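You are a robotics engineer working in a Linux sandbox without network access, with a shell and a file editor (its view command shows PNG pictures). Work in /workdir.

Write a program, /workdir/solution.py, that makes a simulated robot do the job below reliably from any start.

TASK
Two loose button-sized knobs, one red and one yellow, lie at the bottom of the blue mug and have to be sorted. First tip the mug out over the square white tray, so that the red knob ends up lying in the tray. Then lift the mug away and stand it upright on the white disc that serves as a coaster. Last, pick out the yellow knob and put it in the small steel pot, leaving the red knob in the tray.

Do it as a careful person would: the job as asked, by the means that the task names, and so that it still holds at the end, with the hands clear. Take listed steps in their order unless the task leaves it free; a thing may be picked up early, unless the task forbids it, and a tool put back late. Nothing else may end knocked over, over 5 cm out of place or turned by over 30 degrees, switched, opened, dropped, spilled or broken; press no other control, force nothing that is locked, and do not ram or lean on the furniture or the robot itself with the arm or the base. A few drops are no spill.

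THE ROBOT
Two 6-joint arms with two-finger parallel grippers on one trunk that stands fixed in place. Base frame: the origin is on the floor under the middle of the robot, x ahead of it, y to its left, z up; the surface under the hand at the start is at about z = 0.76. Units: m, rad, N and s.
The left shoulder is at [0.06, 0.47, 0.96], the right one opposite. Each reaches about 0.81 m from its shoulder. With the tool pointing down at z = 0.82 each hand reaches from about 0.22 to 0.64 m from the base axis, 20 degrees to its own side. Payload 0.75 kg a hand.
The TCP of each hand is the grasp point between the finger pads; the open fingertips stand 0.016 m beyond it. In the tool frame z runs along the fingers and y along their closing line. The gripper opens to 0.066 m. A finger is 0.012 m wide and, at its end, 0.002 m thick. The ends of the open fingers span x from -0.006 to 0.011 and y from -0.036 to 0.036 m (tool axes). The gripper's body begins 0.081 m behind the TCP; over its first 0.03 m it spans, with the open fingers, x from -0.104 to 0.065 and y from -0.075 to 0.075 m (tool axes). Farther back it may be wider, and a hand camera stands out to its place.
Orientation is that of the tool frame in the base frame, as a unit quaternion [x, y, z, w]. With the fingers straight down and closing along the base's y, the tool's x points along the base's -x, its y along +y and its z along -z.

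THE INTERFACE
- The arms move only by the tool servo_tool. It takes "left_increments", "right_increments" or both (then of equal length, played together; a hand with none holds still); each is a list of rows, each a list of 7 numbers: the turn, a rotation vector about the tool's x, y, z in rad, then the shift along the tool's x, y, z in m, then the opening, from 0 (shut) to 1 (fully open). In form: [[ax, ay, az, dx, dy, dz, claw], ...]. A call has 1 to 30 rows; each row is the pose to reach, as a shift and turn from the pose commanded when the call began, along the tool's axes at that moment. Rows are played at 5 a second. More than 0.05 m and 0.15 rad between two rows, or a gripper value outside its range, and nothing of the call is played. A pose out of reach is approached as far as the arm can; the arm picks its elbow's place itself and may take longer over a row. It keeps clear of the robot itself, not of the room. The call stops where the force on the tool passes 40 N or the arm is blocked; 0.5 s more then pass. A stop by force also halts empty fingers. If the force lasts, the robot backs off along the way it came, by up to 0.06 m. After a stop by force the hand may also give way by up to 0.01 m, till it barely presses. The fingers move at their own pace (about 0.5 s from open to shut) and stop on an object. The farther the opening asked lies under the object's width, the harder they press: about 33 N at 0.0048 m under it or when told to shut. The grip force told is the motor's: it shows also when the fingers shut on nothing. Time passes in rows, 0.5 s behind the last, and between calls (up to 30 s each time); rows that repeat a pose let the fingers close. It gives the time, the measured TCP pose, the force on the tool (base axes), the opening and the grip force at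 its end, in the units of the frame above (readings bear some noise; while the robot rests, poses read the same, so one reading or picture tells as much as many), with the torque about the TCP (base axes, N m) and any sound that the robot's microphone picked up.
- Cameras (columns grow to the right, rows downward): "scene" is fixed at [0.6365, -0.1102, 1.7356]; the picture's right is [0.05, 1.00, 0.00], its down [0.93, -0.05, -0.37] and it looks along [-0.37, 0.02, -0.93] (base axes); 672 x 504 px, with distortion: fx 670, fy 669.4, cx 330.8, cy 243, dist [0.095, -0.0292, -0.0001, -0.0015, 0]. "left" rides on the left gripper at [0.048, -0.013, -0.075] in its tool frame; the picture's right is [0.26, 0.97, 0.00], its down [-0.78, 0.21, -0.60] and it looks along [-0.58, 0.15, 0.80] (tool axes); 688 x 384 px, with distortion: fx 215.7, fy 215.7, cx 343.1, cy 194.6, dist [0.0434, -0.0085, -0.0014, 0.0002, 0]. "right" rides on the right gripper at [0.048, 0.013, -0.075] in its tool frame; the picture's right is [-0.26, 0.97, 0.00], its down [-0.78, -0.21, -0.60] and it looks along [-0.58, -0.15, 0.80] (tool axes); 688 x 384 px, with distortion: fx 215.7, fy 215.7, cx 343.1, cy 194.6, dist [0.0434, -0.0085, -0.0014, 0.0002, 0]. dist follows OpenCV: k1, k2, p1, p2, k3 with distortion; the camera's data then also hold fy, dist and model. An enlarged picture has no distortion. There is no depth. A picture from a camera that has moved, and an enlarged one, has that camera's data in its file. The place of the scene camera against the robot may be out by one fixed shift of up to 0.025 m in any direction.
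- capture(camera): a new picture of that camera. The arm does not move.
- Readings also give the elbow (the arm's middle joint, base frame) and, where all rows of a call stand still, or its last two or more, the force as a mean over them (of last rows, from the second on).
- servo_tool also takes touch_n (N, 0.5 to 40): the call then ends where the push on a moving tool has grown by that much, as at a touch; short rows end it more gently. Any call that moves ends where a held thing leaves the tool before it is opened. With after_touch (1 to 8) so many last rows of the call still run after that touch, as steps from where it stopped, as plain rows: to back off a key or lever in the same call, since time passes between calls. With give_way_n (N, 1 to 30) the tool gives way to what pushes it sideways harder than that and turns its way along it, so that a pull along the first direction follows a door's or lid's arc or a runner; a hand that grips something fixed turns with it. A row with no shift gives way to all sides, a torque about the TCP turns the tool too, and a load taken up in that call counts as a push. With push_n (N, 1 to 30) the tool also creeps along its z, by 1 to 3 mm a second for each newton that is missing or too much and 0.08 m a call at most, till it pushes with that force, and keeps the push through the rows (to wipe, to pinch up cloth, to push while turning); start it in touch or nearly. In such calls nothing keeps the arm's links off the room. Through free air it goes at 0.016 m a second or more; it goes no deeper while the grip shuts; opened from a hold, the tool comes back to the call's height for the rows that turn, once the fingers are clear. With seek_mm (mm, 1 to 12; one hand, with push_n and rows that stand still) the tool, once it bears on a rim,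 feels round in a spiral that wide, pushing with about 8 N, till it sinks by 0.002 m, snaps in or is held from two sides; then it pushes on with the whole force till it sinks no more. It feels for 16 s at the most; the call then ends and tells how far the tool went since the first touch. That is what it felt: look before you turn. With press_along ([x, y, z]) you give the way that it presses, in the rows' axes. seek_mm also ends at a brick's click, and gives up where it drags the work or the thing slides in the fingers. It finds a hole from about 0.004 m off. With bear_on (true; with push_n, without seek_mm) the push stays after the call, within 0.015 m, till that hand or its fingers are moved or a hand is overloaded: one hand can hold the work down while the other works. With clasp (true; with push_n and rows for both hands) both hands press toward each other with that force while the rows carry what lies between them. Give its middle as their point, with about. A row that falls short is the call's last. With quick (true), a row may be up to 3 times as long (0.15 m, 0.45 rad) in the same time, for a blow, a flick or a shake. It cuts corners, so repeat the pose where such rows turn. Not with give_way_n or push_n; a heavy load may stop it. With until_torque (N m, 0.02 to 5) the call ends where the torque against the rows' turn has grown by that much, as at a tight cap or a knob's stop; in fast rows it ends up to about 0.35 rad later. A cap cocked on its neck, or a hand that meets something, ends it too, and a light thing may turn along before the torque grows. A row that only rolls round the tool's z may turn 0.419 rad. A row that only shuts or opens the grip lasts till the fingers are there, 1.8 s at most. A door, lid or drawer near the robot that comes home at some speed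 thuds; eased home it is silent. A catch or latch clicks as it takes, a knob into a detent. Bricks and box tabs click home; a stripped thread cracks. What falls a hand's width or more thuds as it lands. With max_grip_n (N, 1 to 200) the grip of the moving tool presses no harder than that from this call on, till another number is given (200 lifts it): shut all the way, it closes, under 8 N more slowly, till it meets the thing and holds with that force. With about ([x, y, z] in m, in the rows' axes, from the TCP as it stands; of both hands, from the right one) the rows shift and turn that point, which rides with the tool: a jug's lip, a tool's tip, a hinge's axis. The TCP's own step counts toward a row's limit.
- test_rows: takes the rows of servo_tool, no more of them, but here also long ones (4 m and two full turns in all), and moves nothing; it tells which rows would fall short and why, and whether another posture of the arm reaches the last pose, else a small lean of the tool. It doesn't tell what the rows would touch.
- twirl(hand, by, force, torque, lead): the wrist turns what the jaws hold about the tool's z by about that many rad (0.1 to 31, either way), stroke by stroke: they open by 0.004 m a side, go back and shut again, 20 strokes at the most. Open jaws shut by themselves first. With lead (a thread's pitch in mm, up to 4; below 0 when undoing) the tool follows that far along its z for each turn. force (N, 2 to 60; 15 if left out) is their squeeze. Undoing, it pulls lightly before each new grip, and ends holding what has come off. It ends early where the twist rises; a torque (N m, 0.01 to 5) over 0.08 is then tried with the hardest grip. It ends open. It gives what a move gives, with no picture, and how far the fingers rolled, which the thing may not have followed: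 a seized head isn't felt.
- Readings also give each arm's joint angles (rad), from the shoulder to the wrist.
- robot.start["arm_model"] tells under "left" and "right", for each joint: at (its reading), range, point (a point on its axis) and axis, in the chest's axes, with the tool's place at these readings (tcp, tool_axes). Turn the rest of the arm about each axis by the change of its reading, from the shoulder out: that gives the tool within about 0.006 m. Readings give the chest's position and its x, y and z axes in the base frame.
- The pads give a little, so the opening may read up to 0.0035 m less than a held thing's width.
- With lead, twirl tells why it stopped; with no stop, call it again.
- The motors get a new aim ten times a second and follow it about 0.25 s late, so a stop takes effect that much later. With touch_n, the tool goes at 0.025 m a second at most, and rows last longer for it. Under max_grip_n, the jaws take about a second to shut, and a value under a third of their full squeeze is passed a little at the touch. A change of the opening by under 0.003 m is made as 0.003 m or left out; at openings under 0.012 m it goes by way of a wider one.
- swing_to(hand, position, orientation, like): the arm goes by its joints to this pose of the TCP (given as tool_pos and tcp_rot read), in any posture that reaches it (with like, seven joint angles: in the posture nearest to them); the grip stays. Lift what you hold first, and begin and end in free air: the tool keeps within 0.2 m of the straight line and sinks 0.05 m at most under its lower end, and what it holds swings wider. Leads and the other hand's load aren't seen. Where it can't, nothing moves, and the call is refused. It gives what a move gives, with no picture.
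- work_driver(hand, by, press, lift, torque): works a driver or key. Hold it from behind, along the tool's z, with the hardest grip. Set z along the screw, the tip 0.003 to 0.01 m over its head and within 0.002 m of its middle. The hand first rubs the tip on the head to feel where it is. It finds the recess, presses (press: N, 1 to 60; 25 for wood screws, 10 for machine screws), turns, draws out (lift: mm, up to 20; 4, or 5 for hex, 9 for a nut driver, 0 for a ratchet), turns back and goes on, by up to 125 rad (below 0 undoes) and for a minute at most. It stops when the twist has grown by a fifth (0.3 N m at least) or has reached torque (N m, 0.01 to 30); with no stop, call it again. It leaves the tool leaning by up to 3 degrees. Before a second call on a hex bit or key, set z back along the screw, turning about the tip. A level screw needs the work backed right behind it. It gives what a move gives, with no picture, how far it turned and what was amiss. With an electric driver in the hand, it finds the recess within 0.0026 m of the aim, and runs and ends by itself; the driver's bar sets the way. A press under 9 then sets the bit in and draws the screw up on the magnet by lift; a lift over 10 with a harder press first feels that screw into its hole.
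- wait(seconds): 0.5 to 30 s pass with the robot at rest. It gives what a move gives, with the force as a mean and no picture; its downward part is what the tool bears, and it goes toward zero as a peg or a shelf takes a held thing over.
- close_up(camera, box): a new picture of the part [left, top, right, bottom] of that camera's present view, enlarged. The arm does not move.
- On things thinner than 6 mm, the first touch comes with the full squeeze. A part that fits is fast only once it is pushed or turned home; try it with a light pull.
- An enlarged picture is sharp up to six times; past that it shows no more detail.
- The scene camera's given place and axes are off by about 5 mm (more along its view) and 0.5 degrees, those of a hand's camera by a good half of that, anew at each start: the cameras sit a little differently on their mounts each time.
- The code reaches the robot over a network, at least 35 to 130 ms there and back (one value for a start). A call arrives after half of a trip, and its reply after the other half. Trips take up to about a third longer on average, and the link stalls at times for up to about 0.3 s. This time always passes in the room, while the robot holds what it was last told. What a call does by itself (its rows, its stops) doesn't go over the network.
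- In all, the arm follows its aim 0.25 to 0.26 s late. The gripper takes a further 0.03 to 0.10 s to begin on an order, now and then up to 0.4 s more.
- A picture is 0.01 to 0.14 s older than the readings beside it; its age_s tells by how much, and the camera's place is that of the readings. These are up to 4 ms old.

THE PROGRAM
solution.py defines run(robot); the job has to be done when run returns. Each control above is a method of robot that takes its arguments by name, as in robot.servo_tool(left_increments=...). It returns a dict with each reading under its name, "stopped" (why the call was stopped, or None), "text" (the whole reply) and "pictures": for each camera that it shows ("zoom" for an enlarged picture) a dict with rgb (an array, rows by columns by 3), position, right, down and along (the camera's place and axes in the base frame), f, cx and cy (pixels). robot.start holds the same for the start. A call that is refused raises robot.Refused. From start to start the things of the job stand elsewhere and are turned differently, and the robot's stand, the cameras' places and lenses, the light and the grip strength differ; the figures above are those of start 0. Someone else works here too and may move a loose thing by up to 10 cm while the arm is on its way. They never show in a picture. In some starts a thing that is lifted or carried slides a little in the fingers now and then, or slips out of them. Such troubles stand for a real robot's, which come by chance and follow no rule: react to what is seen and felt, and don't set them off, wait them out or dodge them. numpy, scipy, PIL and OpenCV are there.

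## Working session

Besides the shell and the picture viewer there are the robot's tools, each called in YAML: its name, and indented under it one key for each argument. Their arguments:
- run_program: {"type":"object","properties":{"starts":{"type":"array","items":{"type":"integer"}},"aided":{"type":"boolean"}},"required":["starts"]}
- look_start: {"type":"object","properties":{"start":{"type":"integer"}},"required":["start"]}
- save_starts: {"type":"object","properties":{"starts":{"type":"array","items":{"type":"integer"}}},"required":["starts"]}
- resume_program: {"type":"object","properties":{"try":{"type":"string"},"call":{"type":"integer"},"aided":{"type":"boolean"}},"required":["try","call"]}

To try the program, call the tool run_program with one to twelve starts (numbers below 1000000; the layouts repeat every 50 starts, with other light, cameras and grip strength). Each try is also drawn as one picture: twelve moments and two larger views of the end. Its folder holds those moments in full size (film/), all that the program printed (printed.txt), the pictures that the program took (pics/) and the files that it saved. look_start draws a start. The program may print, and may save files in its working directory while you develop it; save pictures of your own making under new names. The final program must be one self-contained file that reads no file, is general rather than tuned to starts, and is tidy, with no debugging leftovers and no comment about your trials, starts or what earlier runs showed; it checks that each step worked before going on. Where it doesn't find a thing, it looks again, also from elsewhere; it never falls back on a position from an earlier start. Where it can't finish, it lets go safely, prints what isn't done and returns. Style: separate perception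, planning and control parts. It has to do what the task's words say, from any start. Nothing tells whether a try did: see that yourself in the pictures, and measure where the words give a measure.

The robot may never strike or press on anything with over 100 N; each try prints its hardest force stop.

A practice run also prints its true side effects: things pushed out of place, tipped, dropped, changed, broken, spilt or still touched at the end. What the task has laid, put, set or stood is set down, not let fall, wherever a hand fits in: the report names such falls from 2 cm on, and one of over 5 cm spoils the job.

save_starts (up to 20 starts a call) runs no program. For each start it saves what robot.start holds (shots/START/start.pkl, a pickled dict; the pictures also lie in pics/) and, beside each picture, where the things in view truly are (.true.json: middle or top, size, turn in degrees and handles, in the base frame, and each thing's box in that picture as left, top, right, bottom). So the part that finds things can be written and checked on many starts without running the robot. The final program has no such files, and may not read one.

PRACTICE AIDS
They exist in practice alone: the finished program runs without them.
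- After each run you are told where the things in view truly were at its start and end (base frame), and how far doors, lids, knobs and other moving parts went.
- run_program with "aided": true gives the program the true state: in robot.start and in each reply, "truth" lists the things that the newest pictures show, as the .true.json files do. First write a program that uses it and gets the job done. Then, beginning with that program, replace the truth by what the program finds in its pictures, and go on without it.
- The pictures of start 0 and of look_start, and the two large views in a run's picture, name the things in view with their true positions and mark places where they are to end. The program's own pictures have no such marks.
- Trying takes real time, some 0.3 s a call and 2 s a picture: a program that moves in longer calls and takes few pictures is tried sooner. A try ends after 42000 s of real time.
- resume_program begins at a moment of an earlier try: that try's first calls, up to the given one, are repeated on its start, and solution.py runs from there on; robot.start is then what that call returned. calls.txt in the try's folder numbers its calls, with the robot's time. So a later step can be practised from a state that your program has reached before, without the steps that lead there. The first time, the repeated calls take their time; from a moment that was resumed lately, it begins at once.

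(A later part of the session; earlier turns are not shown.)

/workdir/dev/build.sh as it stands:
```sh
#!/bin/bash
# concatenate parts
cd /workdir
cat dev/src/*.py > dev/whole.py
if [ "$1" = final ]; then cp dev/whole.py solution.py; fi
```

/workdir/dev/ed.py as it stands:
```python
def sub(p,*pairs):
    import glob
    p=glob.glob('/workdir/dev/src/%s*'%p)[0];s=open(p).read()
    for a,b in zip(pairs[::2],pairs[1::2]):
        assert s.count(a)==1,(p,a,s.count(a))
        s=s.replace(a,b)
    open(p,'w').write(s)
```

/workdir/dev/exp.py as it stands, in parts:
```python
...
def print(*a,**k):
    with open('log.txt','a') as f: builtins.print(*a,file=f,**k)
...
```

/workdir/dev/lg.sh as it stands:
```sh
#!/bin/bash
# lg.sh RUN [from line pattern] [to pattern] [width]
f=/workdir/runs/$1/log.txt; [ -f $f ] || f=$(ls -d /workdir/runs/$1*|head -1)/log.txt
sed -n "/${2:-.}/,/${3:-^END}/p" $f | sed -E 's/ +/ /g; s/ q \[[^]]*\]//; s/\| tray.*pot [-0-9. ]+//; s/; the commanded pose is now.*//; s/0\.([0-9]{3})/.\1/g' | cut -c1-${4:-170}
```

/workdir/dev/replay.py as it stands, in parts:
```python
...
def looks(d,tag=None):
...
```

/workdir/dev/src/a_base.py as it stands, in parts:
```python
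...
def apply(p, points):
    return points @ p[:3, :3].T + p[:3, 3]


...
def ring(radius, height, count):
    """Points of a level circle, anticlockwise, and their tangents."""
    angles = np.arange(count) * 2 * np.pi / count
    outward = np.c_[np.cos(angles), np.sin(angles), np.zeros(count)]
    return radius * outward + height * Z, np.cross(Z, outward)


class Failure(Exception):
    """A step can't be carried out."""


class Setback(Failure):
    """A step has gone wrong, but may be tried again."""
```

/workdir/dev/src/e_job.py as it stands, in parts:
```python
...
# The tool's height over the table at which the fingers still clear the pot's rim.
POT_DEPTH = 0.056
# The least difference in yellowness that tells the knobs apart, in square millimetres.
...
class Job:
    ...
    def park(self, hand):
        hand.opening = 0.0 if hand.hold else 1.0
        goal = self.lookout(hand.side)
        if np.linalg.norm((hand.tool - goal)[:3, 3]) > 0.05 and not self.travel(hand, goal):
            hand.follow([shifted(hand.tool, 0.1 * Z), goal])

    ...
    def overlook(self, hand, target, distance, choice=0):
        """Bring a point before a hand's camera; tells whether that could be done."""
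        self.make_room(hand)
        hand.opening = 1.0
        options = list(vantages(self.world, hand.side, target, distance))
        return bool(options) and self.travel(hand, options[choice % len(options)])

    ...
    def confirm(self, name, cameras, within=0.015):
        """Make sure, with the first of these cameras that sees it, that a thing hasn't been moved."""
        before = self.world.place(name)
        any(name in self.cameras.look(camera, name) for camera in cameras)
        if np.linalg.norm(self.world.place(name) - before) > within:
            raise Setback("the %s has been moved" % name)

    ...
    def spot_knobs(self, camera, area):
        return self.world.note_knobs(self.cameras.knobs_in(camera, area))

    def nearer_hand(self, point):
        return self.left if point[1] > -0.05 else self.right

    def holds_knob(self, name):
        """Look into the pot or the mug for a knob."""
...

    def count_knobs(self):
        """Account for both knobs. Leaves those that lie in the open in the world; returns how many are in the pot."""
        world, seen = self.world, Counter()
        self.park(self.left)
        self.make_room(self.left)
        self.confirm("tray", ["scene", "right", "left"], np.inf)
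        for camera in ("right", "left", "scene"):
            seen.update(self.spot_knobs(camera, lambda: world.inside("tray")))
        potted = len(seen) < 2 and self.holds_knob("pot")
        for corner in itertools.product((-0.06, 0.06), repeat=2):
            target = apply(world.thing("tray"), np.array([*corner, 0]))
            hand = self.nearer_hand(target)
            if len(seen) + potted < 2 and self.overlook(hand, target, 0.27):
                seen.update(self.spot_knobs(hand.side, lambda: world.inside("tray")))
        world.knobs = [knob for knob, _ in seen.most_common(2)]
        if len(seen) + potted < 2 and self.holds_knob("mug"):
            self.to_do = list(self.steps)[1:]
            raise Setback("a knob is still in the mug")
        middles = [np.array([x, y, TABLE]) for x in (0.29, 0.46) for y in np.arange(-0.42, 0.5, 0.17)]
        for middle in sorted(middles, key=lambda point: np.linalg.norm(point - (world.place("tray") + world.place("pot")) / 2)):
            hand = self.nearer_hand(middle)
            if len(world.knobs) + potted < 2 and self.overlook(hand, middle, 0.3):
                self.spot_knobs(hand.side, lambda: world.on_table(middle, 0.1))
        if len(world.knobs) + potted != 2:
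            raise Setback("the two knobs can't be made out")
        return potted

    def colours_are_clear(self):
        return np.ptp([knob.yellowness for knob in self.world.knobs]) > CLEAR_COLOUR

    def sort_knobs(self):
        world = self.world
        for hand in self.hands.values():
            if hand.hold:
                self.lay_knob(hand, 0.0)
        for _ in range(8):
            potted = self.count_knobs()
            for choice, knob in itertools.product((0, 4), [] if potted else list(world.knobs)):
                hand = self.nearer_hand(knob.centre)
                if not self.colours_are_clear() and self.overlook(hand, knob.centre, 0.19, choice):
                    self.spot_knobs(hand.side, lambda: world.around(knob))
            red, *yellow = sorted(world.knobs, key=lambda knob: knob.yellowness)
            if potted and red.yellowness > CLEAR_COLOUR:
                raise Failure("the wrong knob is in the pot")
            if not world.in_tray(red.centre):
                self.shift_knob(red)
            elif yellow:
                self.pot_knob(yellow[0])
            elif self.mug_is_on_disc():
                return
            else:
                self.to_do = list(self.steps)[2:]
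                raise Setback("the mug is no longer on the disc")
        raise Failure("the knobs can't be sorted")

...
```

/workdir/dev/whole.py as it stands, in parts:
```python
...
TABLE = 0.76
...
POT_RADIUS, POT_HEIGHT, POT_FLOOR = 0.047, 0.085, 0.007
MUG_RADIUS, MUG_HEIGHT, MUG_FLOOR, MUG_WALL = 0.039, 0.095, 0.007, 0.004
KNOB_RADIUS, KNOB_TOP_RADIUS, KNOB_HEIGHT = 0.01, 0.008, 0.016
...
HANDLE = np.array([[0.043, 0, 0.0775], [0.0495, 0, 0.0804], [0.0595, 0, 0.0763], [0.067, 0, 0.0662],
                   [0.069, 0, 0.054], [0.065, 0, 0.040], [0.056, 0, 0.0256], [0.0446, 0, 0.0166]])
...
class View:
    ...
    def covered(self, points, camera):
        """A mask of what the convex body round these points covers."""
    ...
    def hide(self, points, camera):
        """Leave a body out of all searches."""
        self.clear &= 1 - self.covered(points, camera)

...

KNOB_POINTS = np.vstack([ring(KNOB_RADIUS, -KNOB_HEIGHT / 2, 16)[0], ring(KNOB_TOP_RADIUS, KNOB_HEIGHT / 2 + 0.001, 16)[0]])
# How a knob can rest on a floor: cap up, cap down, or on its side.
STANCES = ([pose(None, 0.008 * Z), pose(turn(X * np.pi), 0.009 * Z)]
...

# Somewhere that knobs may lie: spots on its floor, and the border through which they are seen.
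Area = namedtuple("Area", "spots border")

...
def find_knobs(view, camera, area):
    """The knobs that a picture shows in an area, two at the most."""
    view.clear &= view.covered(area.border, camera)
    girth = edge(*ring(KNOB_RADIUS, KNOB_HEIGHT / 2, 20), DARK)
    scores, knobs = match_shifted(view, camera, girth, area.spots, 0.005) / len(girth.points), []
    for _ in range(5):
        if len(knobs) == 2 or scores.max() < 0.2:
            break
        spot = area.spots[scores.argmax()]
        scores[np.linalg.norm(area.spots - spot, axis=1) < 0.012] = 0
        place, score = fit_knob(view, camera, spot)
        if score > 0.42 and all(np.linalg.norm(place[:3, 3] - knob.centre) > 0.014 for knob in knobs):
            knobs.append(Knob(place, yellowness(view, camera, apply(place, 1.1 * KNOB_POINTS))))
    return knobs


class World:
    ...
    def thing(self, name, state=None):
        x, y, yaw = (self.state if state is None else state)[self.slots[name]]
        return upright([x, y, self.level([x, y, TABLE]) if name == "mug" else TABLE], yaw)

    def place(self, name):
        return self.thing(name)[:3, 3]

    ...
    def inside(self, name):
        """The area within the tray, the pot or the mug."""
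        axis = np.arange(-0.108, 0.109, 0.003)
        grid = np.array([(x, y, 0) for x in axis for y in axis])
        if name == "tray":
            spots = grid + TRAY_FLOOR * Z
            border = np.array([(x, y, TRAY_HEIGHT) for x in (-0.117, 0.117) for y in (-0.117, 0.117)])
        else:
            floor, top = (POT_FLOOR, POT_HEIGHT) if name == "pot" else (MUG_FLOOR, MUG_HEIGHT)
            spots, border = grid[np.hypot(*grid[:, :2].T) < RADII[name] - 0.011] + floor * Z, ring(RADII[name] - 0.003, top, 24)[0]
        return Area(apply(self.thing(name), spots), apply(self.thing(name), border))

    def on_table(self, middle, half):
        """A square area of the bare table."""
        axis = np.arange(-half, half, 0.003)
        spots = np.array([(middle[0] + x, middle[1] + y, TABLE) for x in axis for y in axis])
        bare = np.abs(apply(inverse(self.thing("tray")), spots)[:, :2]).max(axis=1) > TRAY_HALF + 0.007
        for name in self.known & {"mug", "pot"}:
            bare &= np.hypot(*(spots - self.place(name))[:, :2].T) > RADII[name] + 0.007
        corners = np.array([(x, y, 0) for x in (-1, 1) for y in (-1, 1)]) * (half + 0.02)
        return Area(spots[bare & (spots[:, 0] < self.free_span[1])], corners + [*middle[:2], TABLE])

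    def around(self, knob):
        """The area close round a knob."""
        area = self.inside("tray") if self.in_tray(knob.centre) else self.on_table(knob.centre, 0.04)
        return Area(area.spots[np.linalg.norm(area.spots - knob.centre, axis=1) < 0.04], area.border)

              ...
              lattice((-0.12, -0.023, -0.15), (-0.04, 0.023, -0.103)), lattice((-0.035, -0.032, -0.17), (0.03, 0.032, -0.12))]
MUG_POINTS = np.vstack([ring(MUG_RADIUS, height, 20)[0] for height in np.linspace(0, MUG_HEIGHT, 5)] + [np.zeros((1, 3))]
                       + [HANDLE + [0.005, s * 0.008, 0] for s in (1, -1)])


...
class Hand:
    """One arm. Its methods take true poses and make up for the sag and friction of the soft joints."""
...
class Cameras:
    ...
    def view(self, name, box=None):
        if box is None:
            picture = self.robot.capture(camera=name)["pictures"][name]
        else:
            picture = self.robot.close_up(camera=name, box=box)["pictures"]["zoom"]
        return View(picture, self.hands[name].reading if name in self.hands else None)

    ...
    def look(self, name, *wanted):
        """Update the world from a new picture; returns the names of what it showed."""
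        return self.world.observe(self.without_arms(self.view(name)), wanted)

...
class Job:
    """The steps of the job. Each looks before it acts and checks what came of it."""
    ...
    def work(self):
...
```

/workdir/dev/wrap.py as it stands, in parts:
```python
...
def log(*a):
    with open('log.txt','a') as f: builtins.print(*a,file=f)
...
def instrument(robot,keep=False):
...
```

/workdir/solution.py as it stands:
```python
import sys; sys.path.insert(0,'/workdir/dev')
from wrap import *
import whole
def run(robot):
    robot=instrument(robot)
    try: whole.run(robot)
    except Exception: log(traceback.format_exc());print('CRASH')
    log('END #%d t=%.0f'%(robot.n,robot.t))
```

View /tmp/m.png

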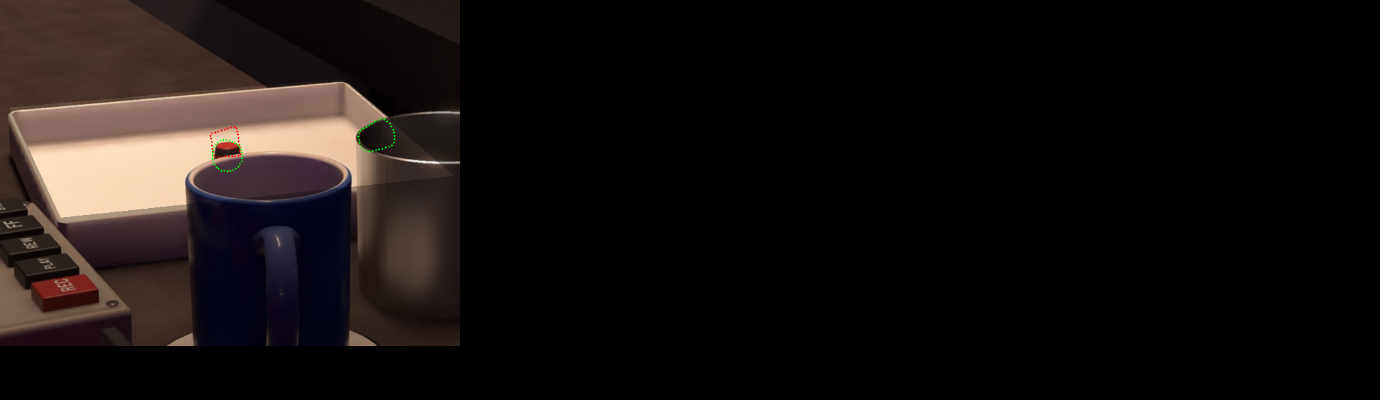

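```bash
cd /workdir && python3 - <<'E'
import sys; sys.path.insert(0,'dev')
from ed import sub
sub('b_','''# Somewhere that knobs may lie: spots on its floor, and the border through which they are seen.
Area = namedtuple("Area", "spots border")''','''# Somewhere that knobs may lie: spots on its floor, the border through which they are seen, and bodies that may hide them.
Area = namedtuple("Area", "spots border screens")''',
'''    view.clear &= view.covered(area.border, camera)
''','''    view.clear &= view.covered(area.border, camera)
    for body in area.screens:
        view.hide(body, camera)
''',
'''        return Area(apply(self.thing(name), spots), apply(self.thing(name), border))
''','''        return Area(apply(self.thing(name), spots), apply(self.thing(name), border), self.screens() if name == "tray" else [])

    def screens(self):
        """Points round the mug and round the pot."""
        return [apply(self.thing(name), body) for name, body in (("mug", MUG_POINTS), ("pot", POT_POINTS)) if name in self.known]
''',
'''corners + [*middle[:2], TABLE])''','''corners + [*middle[:2], TABLE], self.screens())''',
'''        return Area(area.spots[np.linalg.norm(area.spots - knob.centre, axis=1) < 0.04], area.border)''',
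'''        return area._replace(spots=area.spots[np.linalg.norm(area.spots - knob.centre, axis=1) < 0.04])''',
'''KNOB_POINTS = np.vstack([ring(KNOB_RADIUS, -KNOB_HEIGHT / 2, 16)[0], ring(KNOB_TOP_RADIUS, KNOB_HEIGHT / 2 + 0.001, 16)[0]])
''','')
sub('c_','''MUG_POINTS = np.vstack([ring(MUG_RADIUS, height, 20)[0] for height in np.linspace(0, MUG_HEIGHT, 5)] + [np.zeros((1, 3))]
                       + [HANDLE + [0.005, s * 0.008, 0] for s in (1, -1)])
''','')
sub('a_','''class Failure(Exception):''','''# Points on the things' surfaces, each in its own frame.
MUG_POINTS = np.vstack([ring(MUG_RADIUS, height, 20)[0] for height in np.linspace(0, MUG_HEIGHT, 5)] + [np.zeros((1, 3))]
                       + [HANDLE + [0.005, s * 0.008, 0] for s in (1, -1)])
POT_POINTS = np.vstack([ring(POT_RADIUS + 0.002, height, 20)[0] for height in (0, POT_HEIGHT + 0.002)])
KNOB_POINTS = np.vstack([ring(KNOB_RADIUS, -KNOB_HEIGHT / 2, 16)[0], ring(KNOB_TOP_RADIUS, KNOB_HEIGHT / 2 + 0.001, 16)[0]])


class Failure(Exception):''')
s=open('dev/src/e_job.py').read()
a=s.index('    def count_knobs');b=s.index('    def colours_are_clear')
s=s[:a]+'''    def inspect(self, knob, choice=0):
        """Look at a knob from close by; tells whether it was seen."""
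        hand = self.nearer_hand(knob.centre)
        return self.overlook(hand, knob.centre, 0.19, choice) and knob in self.spot_knobs(hand.side, lambda: self.world.around(knob))

    def count_knobs(self):
        """Account for both knobs. Leaves those that lie in the open in the world; returns how many are in the pot."""
        world, sightings = self.world, Counter()

        def sure():
            """The knobs that have been seen twice; those seen once get a second look."""
            for knob in [knob for knob, count in sightings.items() if count == 1]:
                if sum(count > 1 for count in sightings.values()) < 2:
                    sightings[knob] += 1 if self.inspect(knob) else -1
            return [knob for knob, count in sightings.most_common(2) if count > 1]

        for hand in self.hands.values():
            self.park(hand)
        self.confirm("tray", ["scene", "right", "left"], np.inf)
        for camera in ("right", "left", "scene"):
            sightings.update(self.spot_knobs(camera, lambda: world.inside("tray")))
        potted = len(sure()) < 2 and self.holds_knob("pot")
        for corner in itertools.product((-0.06, 0.06), repeat=2):
            target = apply(world.thing("tray"), np.array([*corner, 0]))
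            hand = self.nearer_hand(target)
            if len(sure()) + potted < 2 and self.overlook(hand, target, 0.27):
                sightings.update(self.spot_knobs(hand.side, lambda: world.inside("tray")))
        world.knobs = sure()
        if len(world.knobs) + potted < 2 and self.holds_knob("mug"):
            self.to_do = list(self.steps)[1:]
            raise Setback("a knob is still in the mug")
        middles = [np.array([x, y, TABLE]) for x in (0.29, 0.46) for y in np.arange(-0.42, 0.5, 0.17)]
        for middle in sorted(middles, key=lambda point: np.linalg.norm(point - (world.place("tray") + world.place("pot")) / 2)):
            hand = self.nearer_hand(middle)
            if len(sure()) + potted < 2 and self.overlook(hand, middle, 0.3):
                sightings.update(self.spot_knobs(hand.side, lambda: world.on_table(middle, 0.1)))
        world.knobs = sure()
        if len(world.knobs) + potted != 2:
            raise Setback("the two knobs can't be made out")
        return potted

'''+s[b:]
open('dev/src/e_job.py','w').write(s)
sub('e_','''                hand = self.nearer_hand(knob.centre)
                if not self.colours_are_clear() and self.overlook(hand, knob.centre, 0.19, choice):
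                    self.spot_knobs(hand.side, lambda: world.around(knob))
''','''                if not self.colours_are_clear():
                    self.inspect(knob, choice)
''','POT_DEPTH = 0.056','POT_DEPTH = 0.049')
E
dev/build.sh; dev/lg.sh 021_start14 'tip_mug' | tail -32 | cut -c1-190; ls runs/021_start14/pics | tail -30 | grep png | tr '\n' ' '
```

```text
> hold_mug #54 t=89.2
> take_mug #54 t=89.2 left
> locate #54 t=89.2 left mug
 l follow #55 at [.274 .007 1.005] err [ 0.8 0.1 14.2] 1.5° w 65.5 F 18
 look #56 left ['mug'] -> tray mug 32.1 -21.0 38.6° | mug .289 -.034 .804 t65 y54 | knob .301 -.055 .783 t80 y99 | knob .285 -.064 .781 t76 y28
 look #57 scene ['mug'] -> disc,pot,tray mug 32.1 -21.0 38.6° | mug .289 -.034 .804 t65 y54 | knob .285 -.064 .781 t76 y28
 look #58 right ['mug'] -> pot,tray mug 32.1 -21.0 38.6° | mug .289 -.034 .804 t65 y54 | knob .285 -.064 .781 t76 y28
 l follow #59 at [ .228 -.021 1.022] err [ 1.3 -0.2 13.4] 1.5° w 65.5 F 21
 look #60 left ['mug'] -> disc,tray mug 32.1 -21.0 38.6° | mug .289 -.034 .804 t65 y54
 look #61 scene ['mug'] -> disc,pot,tray mug 32.1 -21.0 38.6° | mug .289 -.034 .804 t65 y54
 look #62 right ['mug'] -> tray mug 32.1 -21.0 38.6° | mug .289 -.034 .804 t65 y54
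 l follow #63 at [.328 .034 1.039] err [-1.6 -0.1 14.6] 1.7° w 65.5 F 24
 look #64 left ['mug'] -> tray mug 32.1 -21.0 38.6° | mug .289 -.034 .804 t65 y54
 look #65 scene ['mug'] -> disc,pot,tray mug 32.1 -21.0 38.6° | mug .289 -.034 .804 t65 y54
 look #66 right ['mug'] -> pot,tray mug 32.1 -21.0 38.6° | mug .289 -.034 .804 t65 y54
 l follow #67 at [.236 .089 1.02 ] err [ 0.6 -0.5 12. ] 1.6° w 65.5 F 14
 look #68 left ['mug'] -> tray mug 32.1 -21.0 38.6° | mug .289 -.034 .804 t65 y54 | knob .301 -.055 .783 t80 y99 | knob .285 -.064 .781 t76 y28
 look #69 scene ['mug'] -> disc,pot,tray mug 32.1 -21.0 38.6° | mug .289 -.034 .804 t65 y54 | knob .301 -.055 .783 t80 y99 | knob .285 -.064 .781 t76 y28
 look #70 right ['mug'] -> pot,tray mug 32.1 -21.0 38.6° | mug .289 -.034 .804 t65 y54 | knob .301 -.055 .783 t80 y99 | knob .285 -.064 .781 t76 y28
 l follow #71 at [.147 .027 1.034] err [-0.6 -0.4 10.4] 1.6° w 65.5 F 16
 look #72 left ['mug'] -> disc,pot,tray mug 32.1 -21.0 38.6° | mug .289 -.034 .804 t65 y54 | knob .301 -.055 .783 t80 y99 | knob .285 -.064 .781 t76 y28
 look #73 scene ['mug'] -> disc,pot,tray mug 32.1 -21.0 38.6° | mug .289 -.034 .804 t65 y54 | knob .301 -.055 .783 t80 y99 | knob .285 -.064 .781 t76 y28
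 look #74 right ['mug'] -> pot,tray mug 32.1 -21.0 38.6° | mug .289 -.034 .804 t65 y54 | knob .301 -.055 .783 t80 y99 | knob .285 -.064 .781 t76 y28
 l follow #75 at [.344 .131 1.048] err [-1.2 -0.7 9.5] 1.4° w 65.5 F 7
 look #76 left ['mug'] -> tray mug 32.1 -21.0 38.6° | mug .289 -.034 .804 t65 y54
 look #77 scene ['mug'] -> disc,tray mug 32.1 -21.0 38.6° | mug .289 -.034 .804 t65 y54
 look #78 right ['mug'] -> pot,tray mug 32.1 -21.0 38.6° | mug .289 -.034 .804 t65 y54
PRINT #78 t=136 Stopping: the mug can't be found. Not done: tip the mug out over the tray; stand the mug on the disc; put the yellow knob in the pot.
> give_up #78 t=136.0
> recover #78 t=136.0
 l follow #79 at [0.23 0.32 1.17] err [-2. 3.7 2.3] 1.1° w 65.5 F 7
END #79 t=145
073_left.png 074_scene.png 075_right.png 078_left.png 079_scene.png 080_right.png 082_left.png 083_scene.png 084_right.png 086_left.png 087_scene.png 088_right.png 091_left.png 092_scene.png 093_right.png 
```

```bash
cd /workdir && python3 - <<'E'
import sys; sys.path.insert(0,'dev')
import replay,numpy as np,cv2
ims=[]
for l in replay.looks('runs/021_start14','look'):
    if l['n'] in (56,57,58,72):
        ims.append(cv2.resize(l['raw'],(688,420)))
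        if l['n']==56: print([t for t in l['truth'] if t['name']=='mug'])
cv2.imwrite('/tmp/m.png',np.vstack([np.hstack(ims[:2]),np.hstack(ims[2:])])[...,::-1])
E
dev/lg.sh 021_start14 'tip_mug' | grep -B8 -A3 -m1 PRINT | cut -c1-190
```

```text
[{'name': 'mug', 'centre': [0.289, -0.034, 0.804], 'size': [0.116, 0.078, 0.095], 'yaw': 54.0, 'tilt': 65, 'foot_top_z': [0.722, 0.886], 'handles': [[0.309, 0.005, 0.773]]}]
> confirm #48 t=72.4 tray
 look #49 scene ['tray'] -> disc,pot,tray | mug .349 .024 .842 t1 y45 | knob .328 .003 .810 t1 y45 | knob .343 .019 .810 t1 y46
> check_hold #49 t=72.4 left
 held #50 depth 19.5 turn [-0.6 -0.3 1.8] | mug .349 .024 .842 t1 y45 | knob .343 .019 .810 t1 y46
 l follow #51 at [ .302 -.002 0.88 ] err [ 3.5 -3.2 9.2] 1.5° w 3.6 F 9
> confirm #51 t=76.4 tray
 look #52 scene ['tray'] -> disc,pot,tray | mug .323 .039 .821 t8 y81 | knob .319 .008 .793 t8 y81 | knob .323 .039 .788 t8 y81
 !! #53 t=83.4 stopped in row 28 (left hand): the held thing left the tool
PRINT #53 t=83 Trying again: the mug slipped from the fingers.
> recover #53 t=83.4
> leave_mug #53 t=83.4 left
 l follow #54 at [0.23 0.32 1.17] err [-0.7 3.1 5.3] 1.5° w 65.5 F 9
```

View /tmp/m.png

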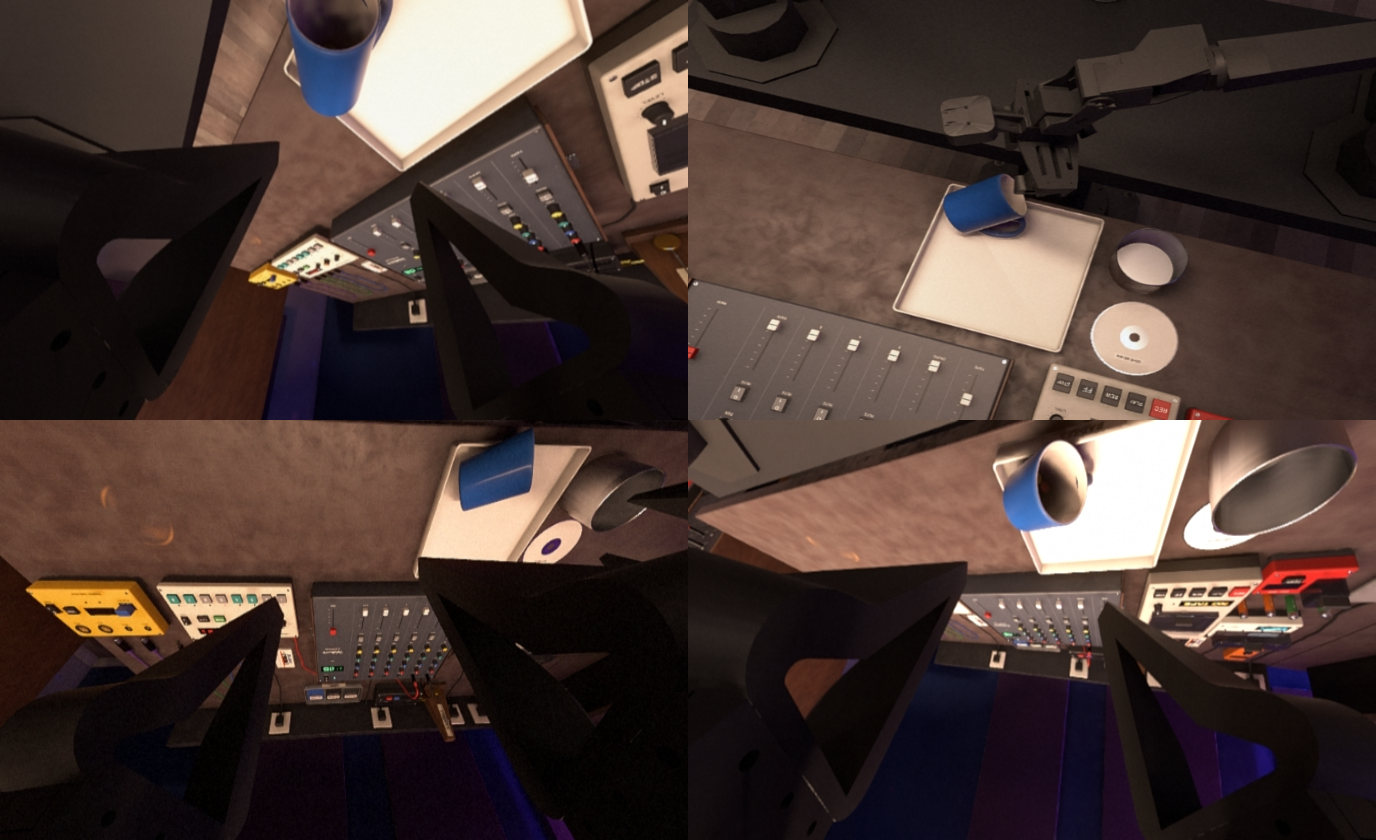

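```bash
cd /workdir && cat > dev/drop.py <<'E'
"""dev only: let go of the mug once, at a chosen tilt of the left tool, to make practice states"""
from wrap import *
import whole
def arm_drop(tilt,back=False):
    play=whole.Hand.play;st=dict(done=False,top=0)
    def p(h,aims):
        if not st['done'] and h.side=='left' and h.hold and h.hold.name=='mug':
            for i,a in enumerate(aims):
                t=np.degrees(np.arccos(-a[2,2]));st['top']=max(st['top'],t)
                if (st['top']>112 and t<tilt) if back else t>tilt:
                    st['done']=True;play(h,aims[:i+1]);hold,h.hold=h.hold,None
                    log('   DROP at tilt %.0f'%t)
                    h.opening=.3;play(h,[h.aim]*5);h.hold=hold;h.opening=0;play(h,[h.aim]*4)
                    log('   DROP: still held');return play(h,aims[i+1:])
        return play(h,aims)
    whole.Hand.play=p
def pick(robot,options):
    import os
    f='/workdir/dev/drop_count';n=int(open(f).read()) if os.path.exists(f) else 0
    return options[int(abs(robot.start['left_tool_pos'][0]*1e4+robot.start['right_tool_pos'][1]*1e4))%len(options)]
E
cat > solution.py <<'E'
import sys; sys.path.insert(0,'/workdir/dev')
from drop import *
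import whole
class Done(Exception): pass
def run(robot):
    opt=pick(robot,[(55,0),(70,0),(85,0),(100,0),(112,0),(80,1),(45,0)])
    robot=instrument(robot);arm_drop(*opt);log('OPT',opt)
    job=whole.Job(robot);rec=job.recover
    def recover():
        slipped=job.left.slipped
        rec()
        if slipped:
            job.cameras.look('scene');job.cameras.look('right');job.cameras.look('left')
            for hand in job.hands.values():
                for c in (0,4,9,10):
                    if job.overlook(hand,job.world.place('mug')+.04*Z,.28,c): job.cameras.look(hand.side)
            raise Done
    job.recover=recover
    try: job.work()
    except Done: pass
    except Exception: log(traceback.format_exc());print('CRASH')
    log('END #%d t=%.0f'%(robot.n,robot.t))
E
```

```text
(no output)
```

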